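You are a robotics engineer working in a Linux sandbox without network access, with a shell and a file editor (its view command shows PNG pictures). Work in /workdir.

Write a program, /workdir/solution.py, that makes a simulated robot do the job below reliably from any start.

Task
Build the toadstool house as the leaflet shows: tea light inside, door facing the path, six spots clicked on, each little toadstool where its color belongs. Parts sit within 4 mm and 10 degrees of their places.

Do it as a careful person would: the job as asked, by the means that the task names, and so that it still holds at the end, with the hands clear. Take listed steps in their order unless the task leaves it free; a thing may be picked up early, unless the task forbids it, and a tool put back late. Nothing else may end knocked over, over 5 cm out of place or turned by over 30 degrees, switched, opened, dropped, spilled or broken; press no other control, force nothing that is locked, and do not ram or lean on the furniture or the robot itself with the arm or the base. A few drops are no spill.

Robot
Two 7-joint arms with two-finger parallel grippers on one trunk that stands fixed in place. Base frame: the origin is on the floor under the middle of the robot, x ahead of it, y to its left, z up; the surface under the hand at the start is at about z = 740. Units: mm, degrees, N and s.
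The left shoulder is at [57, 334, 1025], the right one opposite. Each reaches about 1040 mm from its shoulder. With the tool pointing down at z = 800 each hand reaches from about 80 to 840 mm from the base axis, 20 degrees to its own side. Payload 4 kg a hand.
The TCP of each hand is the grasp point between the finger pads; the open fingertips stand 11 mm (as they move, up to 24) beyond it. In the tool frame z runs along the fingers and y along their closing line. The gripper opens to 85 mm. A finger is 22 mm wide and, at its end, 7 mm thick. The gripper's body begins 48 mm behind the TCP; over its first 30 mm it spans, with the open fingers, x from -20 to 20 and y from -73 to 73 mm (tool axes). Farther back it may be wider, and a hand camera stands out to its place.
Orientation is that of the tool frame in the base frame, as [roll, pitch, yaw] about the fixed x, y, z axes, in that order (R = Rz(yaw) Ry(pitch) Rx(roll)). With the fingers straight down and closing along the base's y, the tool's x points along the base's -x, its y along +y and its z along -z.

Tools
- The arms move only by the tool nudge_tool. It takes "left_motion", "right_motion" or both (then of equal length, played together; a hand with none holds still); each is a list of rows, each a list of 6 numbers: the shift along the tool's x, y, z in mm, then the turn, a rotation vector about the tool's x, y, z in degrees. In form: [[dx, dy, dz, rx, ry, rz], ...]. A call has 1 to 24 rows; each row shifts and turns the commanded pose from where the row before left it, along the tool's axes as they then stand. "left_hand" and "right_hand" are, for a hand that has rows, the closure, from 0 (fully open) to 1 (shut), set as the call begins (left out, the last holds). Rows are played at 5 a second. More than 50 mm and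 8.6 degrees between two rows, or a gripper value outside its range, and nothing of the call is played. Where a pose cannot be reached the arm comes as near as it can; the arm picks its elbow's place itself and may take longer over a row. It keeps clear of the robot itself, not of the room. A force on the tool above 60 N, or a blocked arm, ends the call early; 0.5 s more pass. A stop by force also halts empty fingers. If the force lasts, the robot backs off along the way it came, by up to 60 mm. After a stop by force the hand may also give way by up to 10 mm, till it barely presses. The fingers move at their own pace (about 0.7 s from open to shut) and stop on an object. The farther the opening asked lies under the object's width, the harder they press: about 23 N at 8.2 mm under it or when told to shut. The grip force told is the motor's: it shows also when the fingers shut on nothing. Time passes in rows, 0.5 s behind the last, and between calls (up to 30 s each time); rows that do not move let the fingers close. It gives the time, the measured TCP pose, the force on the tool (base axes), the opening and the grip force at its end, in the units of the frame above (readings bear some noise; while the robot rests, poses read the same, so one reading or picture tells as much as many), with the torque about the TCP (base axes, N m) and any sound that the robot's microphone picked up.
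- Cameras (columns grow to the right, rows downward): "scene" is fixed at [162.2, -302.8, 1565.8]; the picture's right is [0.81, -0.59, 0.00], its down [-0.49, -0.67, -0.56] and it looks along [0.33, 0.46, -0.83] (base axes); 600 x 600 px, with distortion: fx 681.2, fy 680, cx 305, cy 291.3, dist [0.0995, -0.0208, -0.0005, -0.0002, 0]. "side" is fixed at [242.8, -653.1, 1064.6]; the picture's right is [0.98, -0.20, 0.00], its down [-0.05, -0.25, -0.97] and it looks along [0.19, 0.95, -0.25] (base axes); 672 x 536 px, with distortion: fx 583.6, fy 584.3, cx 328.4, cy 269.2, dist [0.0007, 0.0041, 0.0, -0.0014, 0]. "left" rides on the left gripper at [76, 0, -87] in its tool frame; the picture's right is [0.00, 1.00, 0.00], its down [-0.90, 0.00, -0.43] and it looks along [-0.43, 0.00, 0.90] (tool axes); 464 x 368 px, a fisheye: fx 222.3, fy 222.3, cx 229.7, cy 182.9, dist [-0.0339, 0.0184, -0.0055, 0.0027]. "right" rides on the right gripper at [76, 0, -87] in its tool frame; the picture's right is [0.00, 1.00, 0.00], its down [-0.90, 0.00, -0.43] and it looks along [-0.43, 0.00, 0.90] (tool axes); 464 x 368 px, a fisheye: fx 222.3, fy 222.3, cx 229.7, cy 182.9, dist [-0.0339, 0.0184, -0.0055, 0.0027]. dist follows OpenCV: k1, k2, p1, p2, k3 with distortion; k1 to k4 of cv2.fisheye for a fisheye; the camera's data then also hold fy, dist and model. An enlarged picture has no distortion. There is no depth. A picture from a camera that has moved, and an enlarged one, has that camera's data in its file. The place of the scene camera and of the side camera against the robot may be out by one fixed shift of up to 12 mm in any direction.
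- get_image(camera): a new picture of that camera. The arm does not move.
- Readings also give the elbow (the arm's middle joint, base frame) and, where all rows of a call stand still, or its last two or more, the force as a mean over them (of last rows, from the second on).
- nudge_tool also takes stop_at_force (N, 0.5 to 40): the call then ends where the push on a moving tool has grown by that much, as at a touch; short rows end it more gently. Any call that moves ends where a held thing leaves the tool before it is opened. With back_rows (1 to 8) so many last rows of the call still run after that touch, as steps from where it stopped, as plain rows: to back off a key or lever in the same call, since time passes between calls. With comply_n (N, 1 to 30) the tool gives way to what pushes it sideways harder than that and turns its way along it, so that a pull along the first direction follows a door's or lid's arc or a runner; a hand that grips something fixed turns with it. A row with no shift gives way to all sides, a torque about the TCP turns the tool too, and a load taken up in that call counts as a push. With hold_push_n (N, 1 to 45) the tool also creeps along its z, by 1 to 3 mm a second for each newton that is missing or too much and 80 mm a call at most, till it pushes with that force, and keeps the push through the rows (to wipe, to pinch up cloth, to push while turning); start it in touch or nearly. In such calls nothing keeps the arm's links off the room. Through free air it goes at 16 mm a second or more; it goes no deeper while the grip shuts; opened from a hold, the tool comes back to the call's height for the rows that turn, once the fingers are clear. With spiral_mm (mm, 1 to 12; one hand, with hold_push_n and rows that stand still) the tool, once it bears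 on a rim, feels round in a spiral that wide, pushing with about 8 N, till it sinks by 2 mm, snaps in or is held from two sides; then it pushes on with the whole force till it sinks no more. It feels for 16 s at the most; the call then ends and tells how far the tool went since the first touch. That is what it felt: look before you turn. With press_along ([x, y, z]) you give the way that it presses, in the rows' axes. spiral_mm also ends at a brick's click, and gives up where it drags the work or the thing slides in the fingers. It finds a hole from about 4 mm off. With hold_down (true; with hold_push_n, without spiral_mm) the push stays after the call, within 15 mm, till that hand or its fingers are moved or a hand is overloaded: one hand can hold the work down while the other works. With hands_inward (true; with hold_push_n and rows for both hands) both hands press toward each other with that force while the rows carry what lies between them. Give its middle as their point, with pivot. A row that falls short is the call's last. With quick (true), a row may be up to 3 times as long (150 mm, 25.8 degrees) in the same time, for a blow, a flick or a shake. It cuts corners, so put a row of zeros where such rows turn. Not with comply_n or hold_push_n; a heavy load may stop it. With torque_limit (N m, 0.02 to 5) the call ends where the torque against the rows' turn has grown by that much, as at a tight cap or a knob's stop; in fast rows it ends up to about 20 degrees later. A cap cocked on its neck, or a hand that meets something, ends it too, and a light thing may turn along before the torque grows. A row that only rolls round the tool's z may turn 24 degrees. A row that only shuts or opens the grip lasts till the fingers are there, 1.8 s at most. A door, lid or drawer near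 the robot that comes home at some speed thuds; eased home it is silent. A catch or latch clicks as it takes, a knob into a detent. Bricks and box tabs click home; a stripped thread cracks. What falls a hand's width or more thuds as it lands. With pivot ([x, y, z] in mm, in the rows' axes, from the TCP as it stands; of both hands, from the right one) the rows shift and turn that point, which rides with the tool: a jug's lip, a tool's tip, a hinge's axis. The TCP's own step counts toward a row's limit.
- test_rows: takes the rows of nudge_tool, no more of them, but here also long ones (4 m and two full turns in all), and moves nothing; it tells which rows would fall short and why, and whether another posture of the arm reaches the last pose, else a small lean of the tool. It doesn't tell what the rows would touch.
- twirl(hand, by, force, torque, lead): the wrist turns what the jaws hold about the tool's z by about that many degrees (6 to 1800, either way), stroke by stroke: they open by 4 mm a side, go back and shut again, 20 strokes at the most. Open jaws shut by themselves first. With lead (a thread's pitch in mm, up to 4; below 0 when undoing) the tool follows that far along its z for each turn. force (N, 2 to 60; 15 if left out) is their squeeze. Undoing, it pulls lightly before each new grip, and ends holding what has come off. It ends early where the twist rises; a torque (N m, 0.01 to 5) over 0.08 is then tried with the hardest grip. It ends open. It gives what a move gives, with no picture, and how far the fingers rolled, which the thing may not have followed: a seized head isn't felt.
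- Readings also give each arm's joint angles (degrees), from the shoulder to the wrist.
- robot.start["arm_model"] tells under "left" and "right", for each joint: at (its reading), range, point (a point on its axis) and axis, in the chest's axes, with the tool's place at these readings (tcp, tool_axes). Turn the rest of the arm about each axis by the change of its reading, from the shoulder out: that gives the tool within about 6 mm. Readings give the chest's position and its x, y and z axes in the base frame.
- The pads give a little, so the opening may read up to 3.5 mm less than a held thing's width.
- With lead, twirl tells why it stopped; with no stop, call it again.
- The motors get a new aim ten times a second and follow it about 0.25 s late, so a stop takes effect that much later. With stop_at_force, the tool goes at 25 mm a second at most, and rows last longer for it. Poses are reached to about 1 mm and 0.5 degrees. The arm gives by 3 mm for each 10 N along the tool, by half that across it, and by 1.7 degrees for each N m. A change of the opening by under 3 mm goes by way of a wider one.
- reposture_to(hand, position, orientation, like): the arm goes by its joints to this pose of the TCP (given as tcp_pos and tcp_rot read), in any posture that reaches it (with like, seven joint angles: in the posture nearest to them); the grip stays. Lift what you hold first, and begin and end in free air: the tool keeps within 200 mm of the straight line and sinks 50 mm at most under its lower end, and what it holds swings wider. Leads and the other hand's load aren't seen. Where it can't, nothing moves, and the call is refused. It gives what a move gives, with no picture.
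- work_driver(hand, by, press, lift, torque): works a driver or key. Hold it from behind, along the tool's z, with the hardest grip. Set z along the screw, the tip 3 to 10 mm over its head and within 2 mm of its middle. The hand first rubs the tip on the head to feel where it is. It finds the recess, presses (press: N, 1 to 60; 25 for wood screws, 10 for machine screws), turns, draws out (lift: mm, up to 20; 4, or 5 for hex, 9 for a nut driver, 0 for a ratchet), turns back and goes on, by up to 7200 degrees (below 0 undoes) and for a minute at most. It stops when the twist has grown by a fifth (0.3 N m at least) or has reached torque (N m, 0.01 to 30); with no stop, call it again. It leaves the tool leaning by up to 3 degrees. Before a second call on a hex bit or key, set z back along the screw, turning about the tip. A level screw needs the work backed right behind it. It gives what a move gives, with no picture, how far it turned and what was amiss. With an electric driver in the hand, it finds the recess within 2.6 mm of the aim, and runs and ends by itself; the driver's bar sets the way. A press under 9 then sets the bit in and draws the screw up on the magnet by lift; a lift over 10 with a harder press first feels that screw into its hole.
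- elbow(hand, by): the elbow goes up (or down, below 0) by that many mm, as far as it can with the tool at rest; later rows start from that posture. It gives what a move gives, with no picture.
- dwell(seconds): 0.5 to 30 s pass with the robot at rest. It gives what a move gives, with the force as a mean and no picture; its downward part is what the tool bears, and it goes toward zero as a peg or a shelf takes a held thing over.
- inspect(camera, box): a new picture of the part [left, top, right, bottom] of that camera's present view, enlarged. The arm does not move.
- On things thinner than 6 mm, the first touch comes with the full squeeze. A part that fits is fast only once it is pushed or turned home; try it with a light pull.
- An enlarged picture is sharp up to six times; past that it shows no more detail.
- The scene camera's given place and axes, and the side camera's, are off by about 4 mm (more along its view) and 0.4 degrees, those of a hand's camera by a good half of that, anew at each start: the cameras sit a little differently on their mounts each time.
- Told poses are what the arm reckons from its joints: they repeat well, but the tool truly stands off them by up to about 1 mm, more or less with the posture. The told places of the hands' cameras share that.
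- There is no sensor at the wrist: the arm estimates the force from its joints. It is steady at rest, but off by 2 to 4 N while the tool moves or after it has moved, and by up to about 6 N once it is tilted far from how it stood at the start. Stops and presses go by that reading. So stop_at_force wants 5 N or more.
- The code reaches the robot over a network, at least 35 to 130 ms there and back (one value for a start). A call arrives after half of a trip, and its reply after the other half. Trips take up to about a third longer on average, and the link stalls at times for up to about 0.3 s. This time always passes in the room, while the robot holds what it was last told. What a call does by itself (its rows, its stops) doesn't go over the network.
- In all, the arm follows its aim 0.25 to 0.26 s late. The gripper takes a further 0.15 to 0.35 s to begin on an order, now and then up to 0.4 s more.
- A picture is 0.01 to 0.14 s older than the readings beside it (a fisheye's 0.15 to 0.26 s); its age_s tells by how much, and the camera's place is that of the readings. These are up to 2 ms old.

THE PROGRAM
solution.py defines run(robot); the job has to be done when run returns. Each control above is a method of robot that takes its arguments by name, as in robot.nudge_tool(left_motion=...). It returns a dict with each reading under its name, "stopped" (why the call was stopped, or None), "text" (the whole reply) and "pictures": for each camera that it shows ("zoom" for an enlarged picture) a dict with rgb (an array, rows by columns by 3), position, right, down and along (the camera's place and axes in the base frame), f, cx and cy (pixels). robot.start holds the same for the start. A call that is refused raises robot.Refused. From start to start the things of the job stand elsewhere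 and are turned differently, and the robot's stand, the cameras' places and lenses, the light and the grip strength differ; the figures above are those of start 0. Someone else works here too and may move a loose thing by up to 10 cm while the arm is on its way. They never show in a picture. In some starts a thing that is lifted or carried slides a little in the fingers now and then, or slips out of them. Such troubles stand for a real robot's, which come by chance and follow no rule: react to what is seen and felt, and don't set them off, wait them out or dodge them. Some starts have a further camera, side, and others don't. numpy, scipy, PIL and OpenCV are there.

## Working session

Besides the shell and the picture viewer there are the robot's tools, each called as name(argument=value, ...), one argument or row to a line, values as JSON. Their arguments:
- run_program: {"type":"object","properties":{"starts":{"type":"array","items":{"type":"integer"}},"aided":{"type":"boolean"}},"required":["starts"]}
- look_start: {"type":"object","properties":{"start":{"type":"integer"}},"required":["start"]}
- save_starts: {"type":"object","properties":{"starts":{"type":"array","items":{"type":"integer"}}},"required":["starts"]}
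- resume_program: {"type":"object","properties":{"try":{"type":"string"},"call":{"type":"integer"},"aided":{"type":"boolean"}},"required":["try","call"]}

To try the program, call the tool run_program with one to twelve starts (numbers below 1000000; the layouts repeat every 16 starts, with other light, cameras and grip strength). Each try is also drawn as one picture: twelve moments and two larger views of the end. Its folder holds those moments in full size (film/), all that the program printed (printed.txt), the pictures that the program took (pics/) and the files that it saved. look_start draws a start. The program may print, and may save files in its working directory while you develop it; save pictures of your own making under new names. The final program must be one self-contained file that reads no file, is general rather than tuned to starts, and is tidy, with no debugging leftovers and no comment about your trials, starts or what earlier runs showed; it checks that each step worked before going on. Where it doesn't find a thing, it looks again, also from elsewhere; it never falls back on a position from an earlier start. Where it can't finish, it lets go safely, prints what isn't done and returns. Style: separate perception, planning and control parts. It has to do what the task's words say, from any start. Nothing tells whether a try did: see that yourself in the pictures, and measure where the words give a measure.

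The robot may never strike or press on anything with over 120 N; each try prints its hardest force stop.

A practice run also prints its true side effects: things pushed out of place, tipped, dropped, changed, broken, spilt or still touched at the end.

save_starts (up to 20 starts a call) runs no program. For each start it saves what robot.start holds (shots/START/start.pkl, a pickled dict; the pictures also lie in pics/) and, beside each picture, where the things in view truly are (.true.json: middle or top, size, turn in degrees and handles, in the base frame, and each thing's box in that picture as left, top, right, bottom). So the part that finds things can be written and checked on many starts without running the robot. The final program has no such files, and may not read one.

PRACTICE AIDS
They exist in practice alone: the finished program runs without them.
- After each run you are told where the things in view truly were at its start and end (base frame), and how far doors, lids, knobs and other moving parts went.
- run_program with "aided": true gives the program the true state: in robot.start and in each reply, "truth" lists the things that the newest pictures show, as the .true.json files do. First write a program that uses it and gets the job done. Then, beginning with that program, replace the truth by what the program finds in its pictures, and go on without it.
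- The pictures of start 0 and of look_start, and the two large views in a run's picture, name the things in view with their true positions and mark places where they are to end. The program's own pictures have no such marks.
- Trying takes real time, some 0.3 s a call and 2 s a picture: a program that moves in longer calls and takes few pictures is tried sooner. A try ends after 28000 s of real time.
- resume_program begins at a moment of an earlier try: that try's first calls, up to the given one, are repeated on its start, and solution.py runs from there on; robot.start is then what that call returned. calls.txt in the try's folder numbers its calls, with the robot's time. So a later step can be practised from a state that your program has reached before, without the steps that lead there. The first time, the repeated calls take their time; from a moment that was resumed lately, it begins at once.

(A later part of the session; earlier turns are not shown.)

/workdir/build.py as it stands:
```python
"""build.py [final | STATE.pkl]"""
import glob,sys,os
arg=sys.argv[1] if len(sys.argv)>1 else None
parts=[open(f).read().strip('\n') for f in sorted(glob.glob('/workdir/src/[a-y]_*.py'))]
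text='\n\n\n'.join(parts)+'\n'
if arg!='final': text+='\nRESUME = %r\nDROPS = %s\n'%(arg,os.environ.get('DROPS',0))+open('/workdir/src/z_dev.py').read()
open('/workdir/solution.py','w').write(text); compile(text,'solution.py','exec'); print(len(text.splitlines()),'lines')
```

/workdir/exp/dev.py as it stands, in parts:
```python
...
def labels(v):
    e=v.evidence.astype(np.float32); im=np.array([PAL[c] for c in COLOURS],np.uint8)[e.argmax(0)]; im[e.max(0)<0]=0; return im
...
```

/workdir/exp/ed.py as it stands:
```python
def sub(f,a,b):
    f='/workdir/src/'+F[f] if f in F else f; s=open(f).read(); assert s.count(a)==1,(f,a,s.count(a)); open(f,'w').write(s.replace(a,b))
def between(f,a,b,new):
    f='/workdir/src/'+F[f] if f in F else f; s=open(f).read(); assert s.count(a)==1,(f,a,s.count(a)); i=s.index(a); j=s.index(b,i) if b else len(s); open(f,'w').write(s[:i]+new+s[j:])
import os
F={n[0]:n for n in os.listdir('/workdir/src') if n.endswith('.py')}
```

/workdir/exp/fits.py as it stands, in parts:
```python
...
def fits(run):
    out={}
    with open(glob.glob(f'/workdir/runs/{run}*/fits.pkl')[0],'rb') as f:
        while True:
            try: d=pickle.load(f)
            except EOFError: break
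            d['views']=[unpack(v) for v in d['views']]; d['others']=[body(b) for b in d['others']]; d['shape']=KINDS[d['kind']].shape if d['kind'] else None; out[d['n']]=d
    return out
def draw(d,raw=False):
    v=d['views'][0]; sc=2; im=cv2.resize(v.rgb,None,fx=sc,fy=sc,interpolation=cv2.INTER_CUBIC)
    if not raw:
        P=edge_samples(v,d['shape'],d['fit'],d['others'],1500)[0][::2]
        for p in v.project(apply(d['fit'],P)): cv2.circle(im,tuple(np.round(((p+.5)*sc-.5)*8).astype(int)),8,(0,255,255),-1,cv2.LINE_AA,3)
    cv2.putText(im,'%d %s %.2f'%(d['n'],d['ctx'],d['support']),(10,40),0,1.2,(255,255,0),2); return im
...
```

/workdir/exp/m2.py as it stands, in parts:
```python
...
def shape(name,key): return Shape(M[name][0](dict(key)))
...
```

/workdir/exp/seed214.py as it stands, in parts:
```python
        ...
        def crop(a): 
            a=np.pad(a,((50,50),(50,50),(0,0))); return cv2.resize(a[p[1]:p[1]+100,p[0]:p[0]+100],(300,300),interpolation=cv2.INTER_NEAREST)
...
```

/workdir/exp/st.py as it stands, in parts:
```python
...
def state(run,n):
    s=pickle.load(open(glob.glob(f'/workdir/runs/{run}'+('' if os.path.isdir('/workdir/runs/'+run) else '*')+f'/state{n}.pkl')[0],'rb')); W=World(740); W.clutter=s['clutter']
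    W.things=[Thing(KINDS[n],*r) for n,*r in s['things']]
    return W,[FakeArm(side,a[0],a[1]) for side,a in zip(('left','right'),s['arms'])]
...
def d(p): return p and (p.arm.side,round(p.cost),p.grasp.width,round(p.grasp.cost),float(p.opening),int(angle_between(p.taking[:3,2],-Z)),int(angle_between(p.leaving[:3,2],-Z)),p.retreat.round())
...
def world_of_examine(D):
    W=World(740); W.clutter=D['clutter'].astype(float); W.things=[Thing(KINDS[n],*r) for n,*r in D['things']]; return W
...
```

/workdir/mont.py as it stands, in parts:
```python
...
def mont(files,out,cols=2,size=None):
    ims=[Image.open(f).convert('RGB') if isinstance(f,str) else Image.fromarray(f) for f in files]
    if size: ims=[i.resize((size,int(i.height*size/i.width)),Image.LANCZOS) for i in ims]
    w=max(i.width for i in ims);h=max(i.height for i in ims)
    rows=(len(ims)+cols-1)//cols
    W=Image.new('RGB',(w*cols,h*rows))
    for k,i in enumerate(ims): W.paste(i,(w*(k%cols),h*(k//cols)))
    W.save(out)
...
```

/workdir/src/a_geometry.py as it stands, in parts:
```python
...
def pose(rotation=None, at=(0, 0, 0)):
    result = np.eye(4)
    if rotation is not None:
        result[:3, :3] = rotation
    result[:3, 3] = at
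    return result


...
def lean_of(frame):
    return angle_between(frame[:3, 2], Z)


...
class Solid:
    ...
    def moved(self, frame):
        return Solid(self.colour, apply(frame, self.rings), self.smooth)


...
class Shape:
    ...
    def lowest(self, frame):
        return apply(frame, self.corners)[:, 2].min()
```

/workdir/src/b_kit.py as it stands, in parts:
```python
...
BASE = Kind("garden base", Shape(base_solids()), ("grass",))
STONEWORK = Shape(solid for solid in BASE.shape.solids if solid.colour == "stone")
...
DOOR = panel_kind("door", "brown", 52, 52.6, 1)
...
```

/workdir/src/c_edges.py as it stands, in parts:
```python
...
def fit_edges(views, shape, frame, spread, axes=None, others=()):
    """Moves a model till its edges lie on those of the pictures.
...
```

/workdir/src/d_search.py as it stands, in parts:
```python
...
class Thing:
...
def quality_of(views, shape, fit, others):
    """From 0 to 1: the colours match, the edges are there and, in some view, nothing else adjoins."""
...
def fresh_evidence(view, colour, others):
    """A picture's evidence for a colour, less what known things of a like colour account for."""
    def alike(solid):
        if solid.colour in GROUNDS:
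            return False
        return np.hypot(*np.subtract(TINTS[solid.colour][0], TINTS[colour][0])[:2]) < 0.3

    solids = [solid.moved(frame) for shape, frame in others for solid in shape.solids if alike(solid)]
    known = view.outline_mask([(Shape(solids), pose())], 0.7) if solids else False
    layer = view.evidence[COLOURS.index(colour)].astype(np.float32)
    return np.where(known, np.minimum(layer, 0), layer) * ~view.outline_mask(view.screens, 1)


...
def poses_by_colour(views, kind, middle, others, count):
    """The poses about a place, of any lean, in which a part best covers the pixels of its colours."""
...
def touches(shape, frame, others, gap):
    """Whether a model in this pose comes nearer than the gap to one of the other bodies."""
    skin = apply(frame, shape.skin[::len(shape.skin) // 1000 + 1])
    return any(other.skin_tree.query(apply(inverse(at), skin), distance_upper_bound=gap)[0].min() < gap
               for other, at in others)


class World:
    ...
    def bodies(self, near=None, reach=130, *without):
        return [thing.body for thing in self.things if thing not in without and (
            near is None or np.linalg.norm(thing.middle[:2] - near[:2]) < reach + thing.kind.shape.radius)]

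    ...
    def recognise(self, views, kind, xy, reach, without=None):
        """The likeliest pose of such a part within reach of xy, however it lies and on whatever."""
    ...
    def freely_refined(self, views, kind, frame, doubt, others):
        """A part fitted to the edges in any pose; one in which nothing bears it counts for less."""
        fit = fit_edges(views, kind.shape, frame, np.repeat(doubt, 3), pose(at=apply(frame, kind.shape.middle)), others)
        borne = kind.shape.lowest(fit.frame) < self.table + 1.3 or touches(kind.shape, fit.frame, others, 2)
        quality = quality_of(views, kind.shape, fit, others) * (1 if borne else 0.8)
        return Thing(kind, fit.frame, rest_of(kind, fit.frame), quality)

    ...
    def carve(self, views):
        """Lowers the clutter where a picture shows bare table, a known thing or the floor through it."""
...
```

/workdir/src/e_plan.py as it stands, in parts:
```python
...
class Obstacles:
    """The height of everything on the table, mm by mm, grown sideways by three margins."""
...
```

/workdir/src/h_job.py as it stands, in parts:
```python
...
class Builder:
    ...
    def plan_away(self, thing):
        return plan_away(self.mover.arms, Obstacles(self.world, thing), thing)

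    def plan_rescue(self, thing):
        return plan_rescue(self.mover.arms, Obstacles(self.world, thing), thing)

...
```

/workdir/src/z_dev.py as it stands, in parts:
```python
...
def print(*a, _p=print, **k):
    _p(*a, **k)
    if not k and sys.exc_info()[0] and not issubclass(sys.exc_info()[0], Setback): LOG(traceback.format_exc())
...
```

```bash
cd /workdir && cat > /tmp/e1.py <<'E'
exec(open('/workdir/exp/ed.py').read())
sub('d','''        borne = kind.shape.lowest(fit.frame) < self.table + 1.3 or touches(kind.shape, fit.frame, others, 2)
        quality = quality_of(views, kind.shape, fit, others) * (1 if borne else 0.8)
''','''        gap = kind.shape.lowest(fit.frame) - self.table
        borne = gap < 1.3 or touches(kind.shape, fit.frame, others, 2)
        quality = quality_of(views, kind.shape, fit, others) * (0.5 if gap < -5 else 1 if borne else 0.8)
''')
sub('d','''one in which nothing bears it counts for less."""''','''one in which it floats or sinks in counts for less."""''')
E
python3 /tmp/e1.py && python3 build.py && cat exp/dev.py && cat > /tmp/t1.py <<'E'
exec(open('/workdir/exp/st.py').read())
import time
F=fits('025_start258')
out=[]
for n in (37,43,45):
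    D=F[n]; W=world_of_examine(D); t0=time.time()
    t=W.recognise(D['views'],DOOR,D['xy'],D['reach'])
    print(n,t.quality,t.middle,lean_of(t.frame),time.time()-t0)
    if n==37:
        for k in range(4):
            d2=dict(D,views=D['views'][k:],fit=t.frame,support=t.quality); out.append(draw(d2))
mont(out,'/tmp/o.png',2,600)
E
OMP_NUM_THREADS=1 python3 /tmp/t1.py
```

```text
2617 lines
import sys,pickle,glob,json,time; sys.path.insert(0,'/workdir')
for _f in sorted(glob.glob('/workdir/src/[a-y]_*.py')): exec(compile(open(_f).read(),_f,'exec'))
from mont import mont
np.set_printoptions(precision=2,suppress=True,linewidth=170)
def overlay(view,bodies,sc=2):
    im=cv2.resize(view.rgb,None,fx=sc,fy=sc,interpolation=cv2.INTER_CUBIC)
    for k,(shape,frame) in enumerate(bodies):
        P=edge_samples(view,shape,frame,bodies[:k]+bodies[k+1:],1500)[0]
        for p in view.project(apply(frame,P)): cv2.circle(im,tuple(np.round(((p+.5)*sc-.5)*8).astype(int)),5,(0,255,255),-1,cv2.LINE_AA,3)
    return im
def truth(s):
    out={}
    for f in glob.glob(f'/workdir/shots/{s%16}/pics/*.true.json'):
        for t in json.load(open(f))['things']: out[(t['name'],tuple(t['centre']))]=t
    return list(out.values())
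NAMES={'garden base':BASE,'battery tea light':TEA_LIGHT,'house wall':WALL,'door panel':DOOR,'window panel':WINDOW,'toadstool roof':ROOF,'chimney':CHIMNEY}
def kind_of(t):
    n=t['name']
    if n in NAMES: return NAMES[n]
    if n=='little toadstool': return TOADSTOOLS[{46:'orange',40:'yellow',36:'purple'}[int(t['size'][2])]]
    if 'spot' in n: return SPOT
    if 'fence' in n: return FENCE
    if 'rack' in n and abs(t['size'][0]-169)<40 and abs(t['size'][1]-201)<10: return RACK
def true_frame(t): return flat_pose(t['centre'][0],t['centre'][1],t['foot_top_z'][0],t['yaw'])
def load(s): return pickle.load(open(f'/workdir/runs/006_start{s}/collect.pkl','rb'))
STARTS=(0,1,5,6,9,10,11,15)
PAL=dict(table=(90,110,90),wood=(200,150,90),grass=(40,160,30),white=(255,255,255),stone=(170,170,200),slate=(60,60,110),beige=(255,220,170),pane=(255,120,200),brown=(110,50,10),blue=(0,80,255),red=(220,0,0),orange=(255,128,0),yellow=(255,255,0),purple=(150,0,220))
def labels(v):
    e=v.evidence.astype(np.float32); im=np.array([PAL[c] for c in COLOURS],np.uint8)[e.argmax(0)]; im[e.max(0)<0]=0; return im
def compare(W,s):
    out=[]
    for t in truth(s):
        k=kind_of(t); c=np.array(t['centre'])
        m=min(W.of(k),key=lambda h:np.linalg.norm(h.middle-c),default=None)
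        if m is None: out.append('MISSING '+k.name); continue
        d=m.middle-c; dy=wrap(yaw_of(m.frame)-t['yaw'],360/k.symmetry) if k.symmetry!=ROUND and t['tilt']<1 else 0
        if np.linalg.norm(d[:2])>3 or abs(dy)>6 or abs(lean_of(m.frame)-t['tilt'])>8: out.append('%s d=%s yaw %.0f lean %.0f/%.0f'%(k.name,d,dy,lean_of(m.frame),t['tilt']))
    return out
def corr(c): return pose(turn(c[3:]),c[:3])
CAL=pickle.load(open('/workdir/exp/cal.pkl','rb'))
def sv(s):
    D=[d for d in load(s) if d['name']=='survey']; V=[]
    for side in ('left','right'):
        E=[d for d in D if d['side']==side]; lens=Lens(E[0]['mount']@corr(CAL[s,side][0]) if (s,side) in CAL else E[0]['mount'])
        W=[View(d['pic'],lens,d['T'],[(hand_shape(85),d['T'])]) for d in E]; lens.learn_table(W); V+=W
    return V
def world_of(s,verbose=False):
    import io,contextlib
    V=sv(s); W=World(740); buf=io.StringIO()
    with contextlib.redirect_stdout(sys.stdout if verbose else buf):
        for k in (BASE,RACK): W.search(V,k)
        for k,lens in ((BASE,V[0].lens),(RACK,V[-1].lens)):
            th=W.of(k)[0]
            if s not in (0,5,10): th.frame,rms=calibrate(lens,[v for v in V if v.lens is lens and v.inside(v.project(th.middle),-30)],k.shape,th.frame); th.frame[2,3]=740
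            th.frame=W.refined([v for v in V if v.lens is lens],th,(1,1),[]).frame
        W.map_clutter(V)
        for k in PARTS:
            t=time.time(); W.search(V,k); print(' %.0fs '%(time.time()-t),end='')
        W.map_clutter(V)
    pickle.dump((W.table,W.clutter,[(t.kind.name,t.frame,t.rest) for t in W.things]),open(f'/tmp/world{s}.pkl','wb'))
    return W
def crop(im,view,p,r,sc=1):
    c=view.project(p)*sc; h=r*view.scale(p)*sc
    M=np.array([[140/h,0,140-c[0]*140/h],[0,140/h,140-c[1]*140/h]]); return cv2.warpAffine(im,M,(280,280),flags=cv2.INTER_LINEAR)
37 0.48210280916017045 [535.46 115.33 764.82] 89.99972695289308 14.809941291809082
43 0 [540.94 114.13  26.  ] 0.0 0.6842091083526611
45 0.03474231123238812 [648.31 107.59 886.54] 157.25242055381355 4.330218076705933
```

View /tmp/o.png

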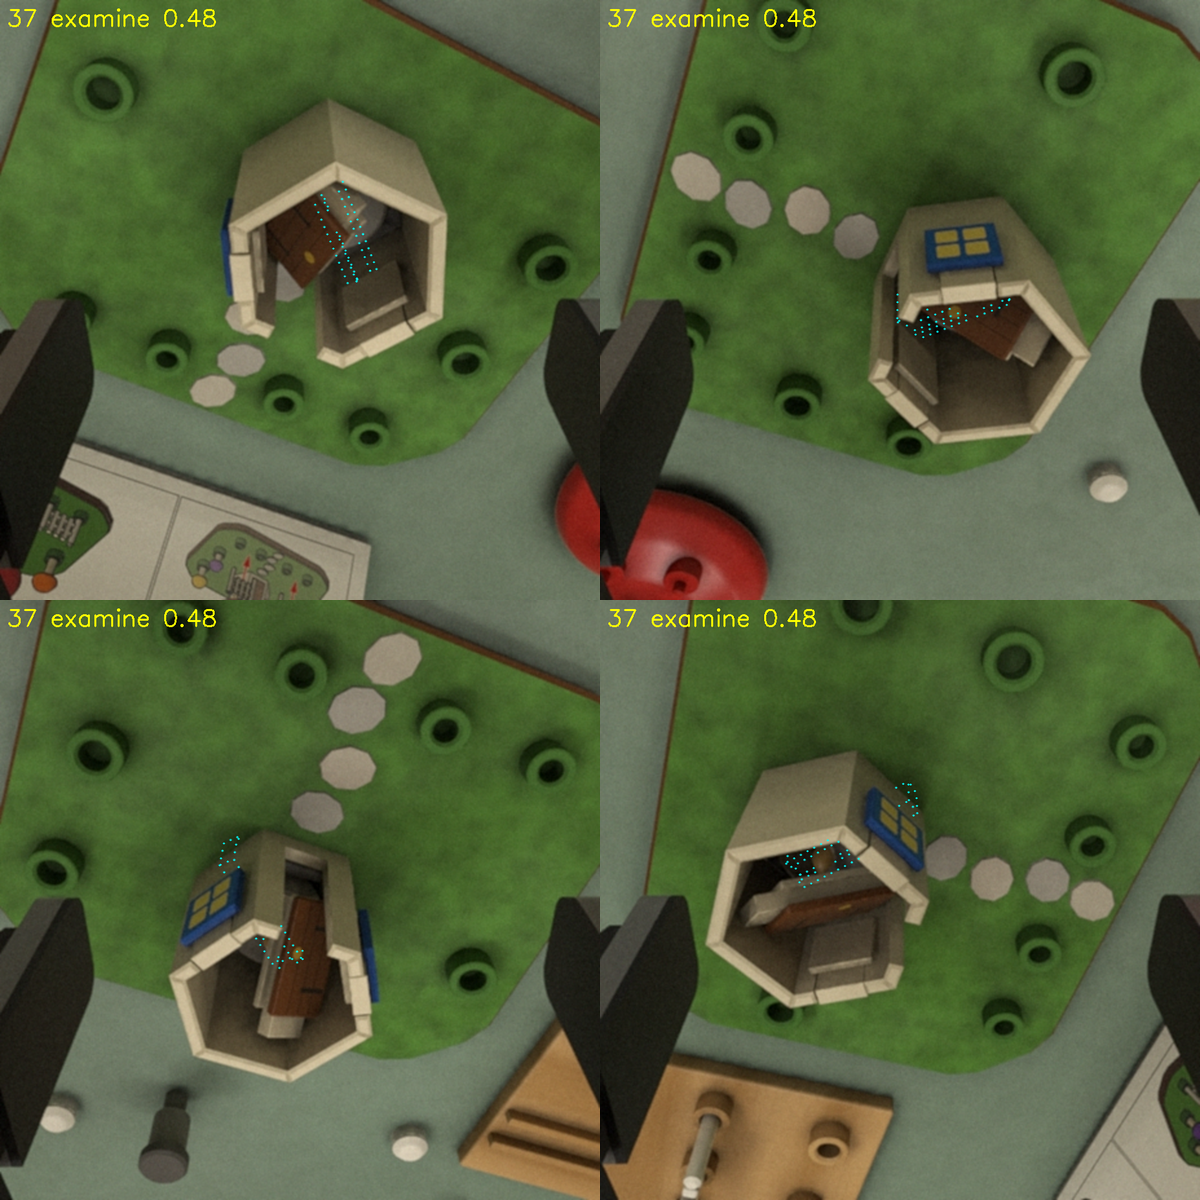

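```bash
cd /workdir && grep -n "DOOR" src/b_kit.py | head; grep -n "TINTS" -A22 src/c_edges.py | head -75; cat > /tmp/t2.py <<'E'
exec(open('/workdir/exp/st.py').read())
F=fits('025_start258')
D=F[37]; W=world_of_examine(D); V=D['views']; kind=DOOR
others=W.bodies(D['xy'],135)
out=[]
for v in V:
    out.append(crop(labels(v),v,np.array([526,107,790.]),55))
for v in V:
    e=np.max([fresh_evidence(v,c,others) for c in kind.marks],0)>0
    out.append(crop((v.rgb*(0.4+1.2*e[...,None])).clip(0,255).astype(np.uint8),v,np.array([526,107,790.]),55))
mont(out,'/tmp/o.png',4,330)
for mid in ([533,100,787.],[530,100,795.],[535,105,780.]):
    fr=poses_by_colour(V,kind,np.array(mid),others,6)
    for f in fr:
        t=W.freely_refined(V,kind,f,(1.5,5),others); t=W.freely_refined(V,kind,t.frame,(1.5,5),others)
        fit=fit_edges(V,kind.shape,t.frame,np.repeat((.7,2),3),pose(at=t.middle),others)
        print(mid,'%.2f sup %.2f'%(t.quality,fit.support),t.middle,lean_of(t.frame).round())
E
OMP_NUM_THREADS=1 python3 /tmp/t2.py
```

```text
172:DOOR = panel_kind("door", "brown", 52, 52.6, 1)
184:PARTS = (ROOF, WALL, TEA_LIGHT, FENCE, DOOR, *TOADSTOOLS.values(), WINDOW, CHIMNEY, SPOT)
203:            Step(WINDOW, WALL, slot(60, 28.6)), Step(WINDOW, WALL, slot(-60, 28.6)), Step(DOOR, WALL, slot(0, 9.4)),
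6:TINTS = {"table": ((0, -0.01, -0.15), (0.028, 0.04, 0.4)),
7-         "wood": ((0.37, -0.36, -0.15), (0.06, 0.085, 0.4)),
8-         "grass": ((-0.24, -0.57, -0.55), (0.06, 0.11, 0.4)),
9-         "white": ((0.13, 0.05, 0.25), (0.04, 0.06, 0.35)),
10-         "stone": ((0.13, 0.04, 0.0), (0.04, 0.06, 0.3)),
11-         "slate": ((0.14, 0.03, -0.55), (0.035, 0.05, 0.27)),
12-         "beige": ((0.17, -0.11, -0.2), (0.05, 0.09, 0.5)),
13-         "brown": ((0.6, -0.4, -1.2), (0.13, 0.15, 0.45)),
14-         "blue": ((-0.3, 0.55, -0.85), (0.2, 0.22, 0.4)),
15-         "pane": ((0.17, -0.55, -0.2), (0.07, 0.25, 0.4)),
16-         "red": ((1.1, 0, -0.55), (0.3, 0.11, 0.35)),
17-         "orange": ((0.66, -0.9, -0.35), (0.09, 0.3, 0.3)),
18-         "yellow": ((0.29, -1.3, -0.25), (0.08, 0.4, 0.3)),
19-         "purple": ((0.5, 0.78, -0.3), (0.12, 0.17, 0.3))}
20:COLOURS = sorted(TINTS)
21-GROUNDS = ("table", "wood", "grass")
22-
23-
24-def tints_of(rgb):
25-    red, green, blue = cv2.split(np.log(cv2.GaussianBlur(rgb.astype(np.float32), (0, 0), 1.0) + 4))
26-    return np.dstack([red - green, blue - green, (red + green + blue) / 3])
27-
28-
29-def table_tint(tints, guess, widths):
30-    """The commonest bright tint near a guess, and its brightness."""
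31-    tints = tints.reshape(-1, 3)[::7]
32-    tints = tints[tints[:, 2] > 4.3] if np.any(tints[:, 2] > 4.3) else tints
33-    for width in widths:
34-        weights = np.exp(-0.5 * np.sum((tints[:, :2] - guess[:2]) ** 2, 1) / width ** 2)
35-        guess = (weights @ tints + 100 * np.asarray(guess)) / (weights.sum() + 100)
36-    return guess
37-
38-
39-@dataclass
40-class Lens:
41-    """What is known of a hand's camera: its pose on the hand and how it renders the table."""
42-    mount: np.ndarray
--
76:        for colour, (mean, spread) in TINTS.items():
77-            distance = np.sum(((tints - np.float32(mean)) / np.float32(spread)) ** 2, 2)
78-            likelihood[colour] = -0.5 * distance - np.float32(np.log(np.prod(spread)))
79-        odds = [likelihood[colour] - np.max([likelihood[g] for g in GROUNDS if g != colour], 0).clip(1)
80-                for colour in COLOURS]
81-        return np.tanh(np.array(odds) / 2).astype(np.float16)
82-
83-    def shows(self, colours):
84-        return np.max([self.evidence[COLOURS.index(colour)] for colour in colours], 0) > 0
85-
86-    def project(self, points):
87-        camera = self.camera
88-        local = (points - camera[:3, 3]) @ camera[:3, :3]
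89-        return self.centre + self.f * local[..., :2] / np.maximum(local[..., 2:], 1.0)
90-
91-    def inside(self, pixels, margin=0):
92-        return np.all((pixels >= margin) & (pixels <= self.size - 1 - margin), axis=-1)
93-
94-    def scale(self, point):
95-        """Pixels per mm at that point."""
96-        return self.f / max((point - self.eye) @ self.camera[:3, 2], 1.0)
97-
98-    def outline_mask(self, bodies, grow=0.0):
[533, 100, 787.0] 0.47 sup 0.35 [508.85 124.07 796.05] 43.0
[533, 100, 787.0] 0.60 sup 0.46 [537.22 124.46 792.85] 68.0
[533, 100, 787.0] 0.56 sup 0.42 [526.48 126.51 794.92] 65.0
[533, 100, 787.0] 0.60 sup 0.46 [539.05 125.22 792.49] 91.0
[533, 100, 787.0] 0.54 sup 0.44 [528.45 123.48 802.95] 84.0
[533, 100, 787.0] 0.63 sup 0.48 [530.54 121.99 796.91] 104.0
[530, 100, 795.0] 0.44 sup 0.37 [540.69 128.57 800.71] 97.0
[530, 100, 795.0] 0.61 sup 0.50 [519.48 121.94 801.43] 77.0
[530, 100, 795.0] 0.62 sup 0.46 [530.75 125.19 798.97] 66.0
[530, 100, 795.0] 0.62 sup 0.48 [529.49 124.8  795.05] 91.0
[530, 100, 795.0] 0.41 sup 0.31 [508.32 119.68 801.13] 64.0
[530, 100, 795.0] 0.62 sup 0.46 [531.93 123.84 798.59] 85.0
[535, 105, 780.0] 0.57 sup 0.42 [533.48 128.77 794.85] 62.0
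[535, 105, 780.0] 0.65 sup 0.52 [532.69 127.06 790.18] 105.0
[535, 105, 780.0] 0.62 sup 0.45 [538.39 126.19 789.59] 62.0
[535, 105, 780.0] 0.54 sup 0.46 [539.95 127.65 792.86] 46.0
[535, 105, 780.0] 0.23 sup 0.40 [530.07  76.46 800.77] 94.0
[535, 105, 780.0] 0.63 sup 0.49 [523.01 121.98 797.94] 80.0
```

View /tmp/o.png

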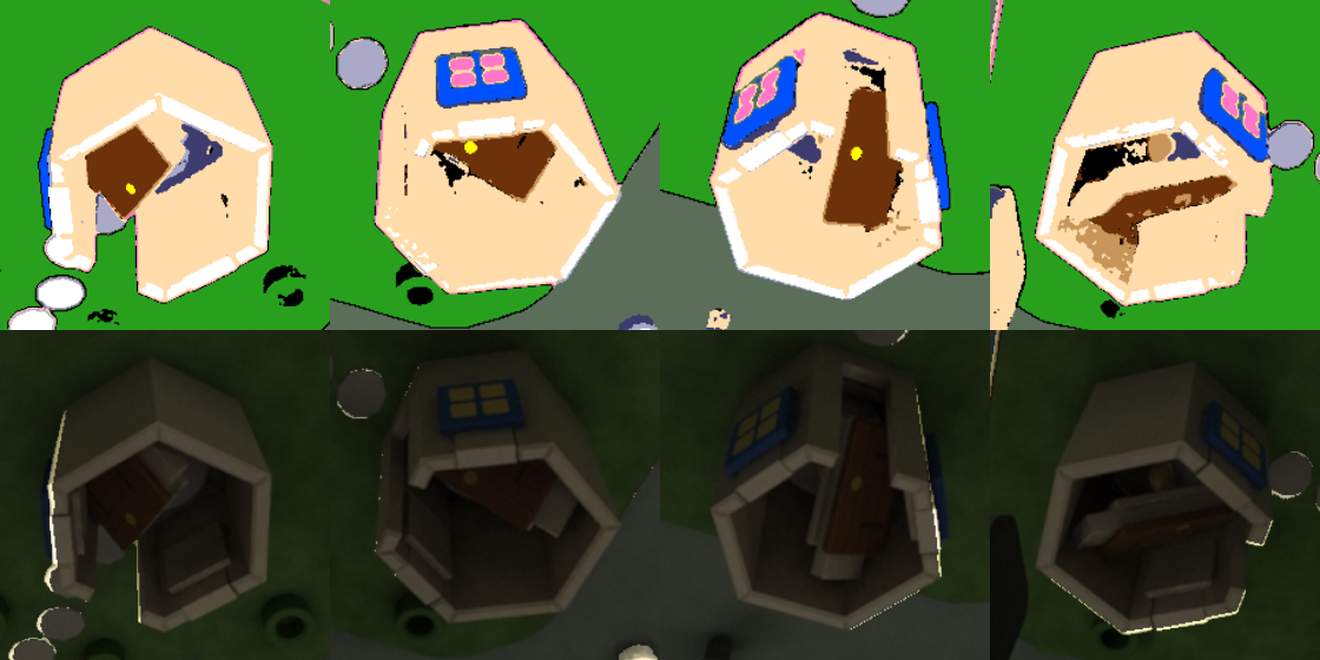

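```bash
cd /workdir && sed -n 60,186p src/b_kit.py; sed -n 98,112p src/c_edges.py
```

```text
        if sill is None:
            pieces = [prism("beige", [(-far, -outer), (far, -outer), (near, -inner), (-near, -inner)], 0, 62, 1)]
        else:
            pieces = [prism("beige", [(-far, -outer), (-slot, -outer), (-slot, -inner), (-near, -inner)], 0, 62, 1),
                      prism("beige", [(slot, -outer), (far, -outer), (near, -inner), (slot, -inner)], 0, 62, 1),
                      block("beige", (-slot, slot), (-outer, -inner), (0, sill))]
        solids += [piece.moved(flat_pose(0, 0, 0, side)) for piece in pieces]
    return solids


def panel_solids(colour, height):
    solids = [block(colour, (-12.4, 12.4), (-6, -2.6), (0, height - 9.2)),
              block("beige", (-8.45, 8.45), (-2.6, 3.5), (0.4, height)),
              block("beige", (-11.4, 11.4), (3.5, 6), (0, height - 9.2))]
    if colour == "blue":
        solids += [block("pane", (x, x + 7.7), (-6.15, -6), (z, z + 7.7)) for x in (-8.7, 1) for z in (2.9, 12.6)]
    return solids


def roof_solids():
    dome = [(0, 6), (57, 6), (61, 10), (55.8, 20.6), (31.8, 34.5), (13, 38), (0, 38)]
    solids = [lathe("beige", [(0, 0), (26.7 * HEX, 0), (26.7 * HEX, 6)], sides=6),
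              lathe("red", dome, sides=40, smooth=True),
              lathe("red", [(13, 38), (13, 56), (7.8, 56), (6.6, 54.8), (6.6, 41), (0, 41)])]
    for at in STUD_AT:
        solids += [lathe("red", [(8.8, 25), (8.8, 36.6), (0, 36.6)], at, 20),
                   lathe("red", [(2.9, 36.6), (2.9, 42), (1.9, 43), (0, 43)], at, 12)]
    return solids


def spot_solids():
    return [lathe("white", [(0, 6), (3.2, 6), (3.2, 1.2), (4.4, 0), (9.62, 0), (9.62, 7.4), (6.2, 10.7), (0, 12)])]


def chimney_solids():
    return [lathe("slate", [(0, 0), (5.95, 0), (5.95, 15)]),
            lathe("slate", [(0, 15), (9.5, 15), (9.5, 36)]),
            lathe("slate", [(0, 36), (12, 36), (12, 40.5), (10.5, 42), (0, 42)])]


def toadstool_solids(colour, radius, height):
    cap = [(0, height - 13.4), (0.8 * radius, height - 13.4), (radius, height - 9.8),
           (0.69 * radius, height - 2.8), (0, height)]
    return [lathe("beige", [(0, 0), (5.5, 0), (5.5, height - 13.4)], sides=20), lathe(colour, cap, smooth=True)]


def fence_solids():
    solids = [lathe("beige", [(0, 0), (4, 0), (4, 42.5), (2.5, 44), (0, 44)], (x, 0), 16) for x in (-22, 22)]
    solids += [block("beige", (x - 2.6, x + 2.6), (-3.1, 3.1), (13.5, 40.4)) for x in (-10.4, 0, 10.4)]
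    return solids + [block("beige", (-19, 19), (-2, 2), (z - 2, z + 2)) for z in (19.6, 31.6)]


@dataclass
class Grip:
    """Where the pads take a part, in the part's frame."""
    centre: tuple
    across: np.ndarray          # the closing line
    width: float
    depth: float                # how far the fingertips best reach past the centre
    tilts: tuple = (-180, 180)  # turn of the hand about the closing line, 0 from above
    cost: float = 0.0


@dataclass(eq=False)
class Kind:
    """A sort of thing: how it looks, how it may lie and how it is taken."""
    name: str
    shape: Shape
    marks: tuple = ()           # colours that give it away, the most telling first
    symmetry: int = 1           # how often it repeats about z; ROUND for a turned part
    rests: tuple = ((0, 0, 0),)  # turns in which it lies still, from upright to upside down
    grips: tuple = ()
    entry: float = 0.0          # how far it slides into its place
    count: int = 1
    sure: float = 0.7           # the quality from which one close look tells that it stands upright

    @property
    def squat(self):
        width, _, height = np.ptp(self.shape.corners, axis=0)
        return self.symmetry == ROUND and height < width


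ROUND = 24
FLAT_RESTS = ((0, 0, 0), (90, 0, 0), (-90, 0, 0), (0, 90, 0), (0, -90, 0))


def lying(*leans):
    return tuple((lean, 0, 0) for lean in (0, *leans))


def panel_kind(name, colour, height, entry, count):
    top = height - 9.2
    grips = (Grip((0, 0, top - 6), Y, 12, 14),
             Grip((0, -4.3, top - 6), X, 24.8, 5, (-10, 100), 8),
             Grip((0, 4.7, top - 6), X, 22.8, 3.5, (-100, -25), 8))
    return Kind(name, Shape(panel_solids(colour, height)), (colour, "beige"), 1, FLAT_RESTS, grips, entry,
                count=count)


def toadstool_kind(colour, radius, height):
    return Kind(colour + " toadstool", Shape(toadstool_solids(colour, radius, height)), (colour,), ROUND,
                lying(74, 122, 165), (Grip((0, 0, height - 9.8), X, 2 * radius, 20),), 10)


BASE = Kind("garden base", Shape(base_solids()), ("grass",))
STONEWORK = Shape(solid for solid in BASE.shape.solids if solid.colour == "stone")
RACK = Kind("rack", Shape(rack_solids()), ("wood",))
TEA_LIGHT = Kind("tea light", Shape(tea_light_solids()), ("white",), ROUND, lying(90, 134),
                 (Grip((0, 0, 12), X, 38, 3.2),), 7)
WALL = Kind("wall", Shape(wall_solids()), ("beige",), 1, ((0, 0, 0),),
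            (*[Grip(tuple(turn(Z * a) @ [0, 30, 54]), turn(Z * a) @ Y, 5, 20, (-20, 20)) for a in (0, 60, -60)],
             *[Grip((0, 0, 48), turn(Z * a) @ X, 75, 12, (-60, 60), 70) for a in (0, 60, -60)]), 7)
DOOR = panel_kind("door", "brown", 52, 52.6, 1)
WINDOW = panel_kind("window", "blue", 33, 33.4, 2)
ROOF = Kind("roof", Shape(roof_solids()), ("red",), 6, ((0, 0, 0),), (Grip((0, 0, 50), Y, 26, 10, (-20, 20)),), 6)
SPOT = Kind("spot", Shape(spot_solids()), ("white",), ROUND, lying(90, 168), (Grip((0, 0, 4.5), X, 19, 3),), 6.4,
            count=6, sure=0.9)
CHIMNEY = Kind("chimney", Shape(chimney_solids()), ("slate",), ROUND, lying(83, 180),
               (Grip((0, 0, 38.3), X, 24, 18), Grip((0, 0, 23), X, 19, 6, (90, 180), 10),
                Grip((0, 0, 23), X, 19, 6, (-180, -90), 10)), 15)
TOADSTOOLS = {colour: toadstool_kind(colour, radius, height)
              for colour, radius, height in (("purple", 12.7, 36), ("yellow", 13.7, 40), ("orange", 15.6, 46))}
FENCE = Kind("fence", Shape(fence_solids()), ("beige",), 2, ((0, 0, 0), (90, 0, 0)),
             (Grip((0, 0, 33), Y, 6.3, 16, (-20, 20)), Grip((0, 0, 34), X, 52, 14, cost=15)), 10, count=2)
PARTS = (ROOF, WALL, TEA_LIGHT, FENCE, DOOR, *TOADSTOOLS.values(), WINDOW, CHIMNEY, SPOT)


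    def outline_mask(self, bodies, grow=0.0):
        """The pixels that these bodies (shape, frame) cover, grown by some mm."""
        mask = np.zeros(self.rgb.shape[:2], np.uint8)
        for shape, frame in bodies:
            for solid in shape.solids:
                corners = apply(frame, solid.rings.reshape(-1, 3))
                hull = cv2.convexHull(np.round(self.project(corners)).astype(np.int32))
                cv2.fillConvexPoly(mask, hull, 1)
                if grow:
                    cv2.polylines(mask, [hull], True, 1, int(np.clip(2 * grow * self.scale(corners[0]), 1, 40)))
        return mask > 0


def hidden(eye, points, bodies, slack=0.6):
    """Which points are screened from the eye by one of the bodies (shape, frame)."""
```

```bash
cd /workdir && grep -n "def base_solids" -A12 src/b_kit.py; cat > /tmp/e1.py <<'E'
exec(open('/workdir/exp/ed.py').read())
sub('d','''    solids = [solid.moved(frame) for shape, frame in others for solid in shape.solids if alike(solid)]
''','''    solids = [solid.moved(frame) for shape, frame in others
              for solid in (STONEWORK if shape is BASE.shape else shape).solids if alike(solid)]
''')
E
python3 /tmp/e1.py; OMP_NUM_THREADS=1 python3 /tmp/t1.py
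```

```text
23:def base_solids():
24-    """The garden with its kerb for the house, its path and its sockets."""
25-    def outline(inset):
26-        corner = np.array([(120 - inset, 60 - 0.2 * inset), (114.3 - 0.85 * inset, 73.9 - 0.55 * inset),
27-                           (93.9 - 0.55 * inset, 94.3 - 0.85 * inset), (80 - 0.2 * inset, 100 - inset)])
28-        half = np.vstack([corner, corner[::-1] * [-1, 1]])
29-        return np.vstack([half, -half])
30-
31-    kerb = [(26.8, LAWN), (26.8, 18), (25.3, 19.5), (21.2, 19.5), (19.7, 18), (19.7, LAWN)]
32-    solids = [prism("brown", outline(0), 0, 10), prism("grass", outline(2), 10, LAWN),
33-              lathe("stone", [(r * HEX, z) for r, z in kerb], HOUSE_AT, 6)]
34-    solids += [lathe("stone", [(9.3, LAWN + 0.8), (0, LAWN + 0.8)], at, 12)
35-               for at in ((0.5, -18), (-3, -40), (3, -63), (-1, -85))]
37 0.8468302470407337 [527.81  97.53 789.85] 56.36449973146934 13.115076303482056
43 0.7853241179888497 [525.61  97.47 781.7 ] 89.73766270879044 12.797091245651245
45 0.78753913258425 [534.8   96.76 781.5 ] 90.02817317745773 12.272465229034424
```

View /tmp/o.png

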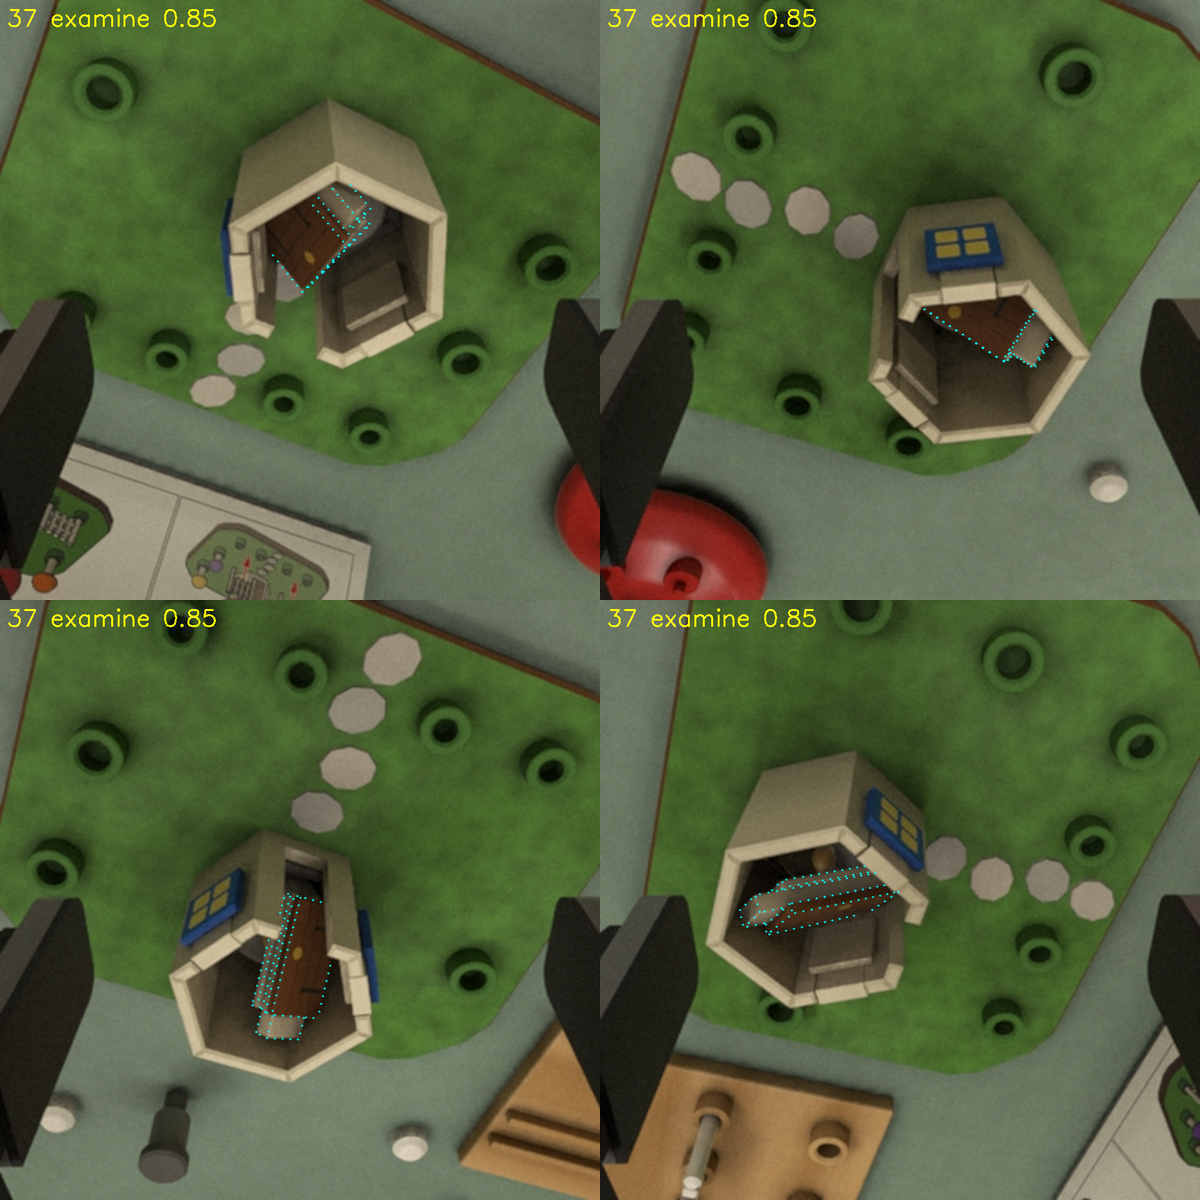

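```bash
cd /workdir && cat > /tmp/t3.py <<'E'
exec(open('/workdir/exp/st.py').read())
F=fits('025_start258')
W,A=state('025_start258',331)
D=F[37]; W.things=[t for t in W.things if t.kind is not DOOR]
t=W.recognise(D['views'],DOOR,D['xy'],D['reach']); t.examined=True; W.things.append(t); W.carve(D['views'])
t0=time.time()
print(d(plan_away(A,Obstacles(W,t),t)),time.time()-t0)
p=plan_rescue(A,Obstacles(W,t),t); print(d(p),time.time()-t0)
E
OMP_NUM_THREADS=1 python3 /tmp/t3.py; python3 build.py final && python3 exp/lint.py
```

```text
None 2.2810025215148926
None 8.723000288009644
2459 lines
[('fit_edges', 46), ('poses_by_colour', 41)]
['__init__', '__init__']
```

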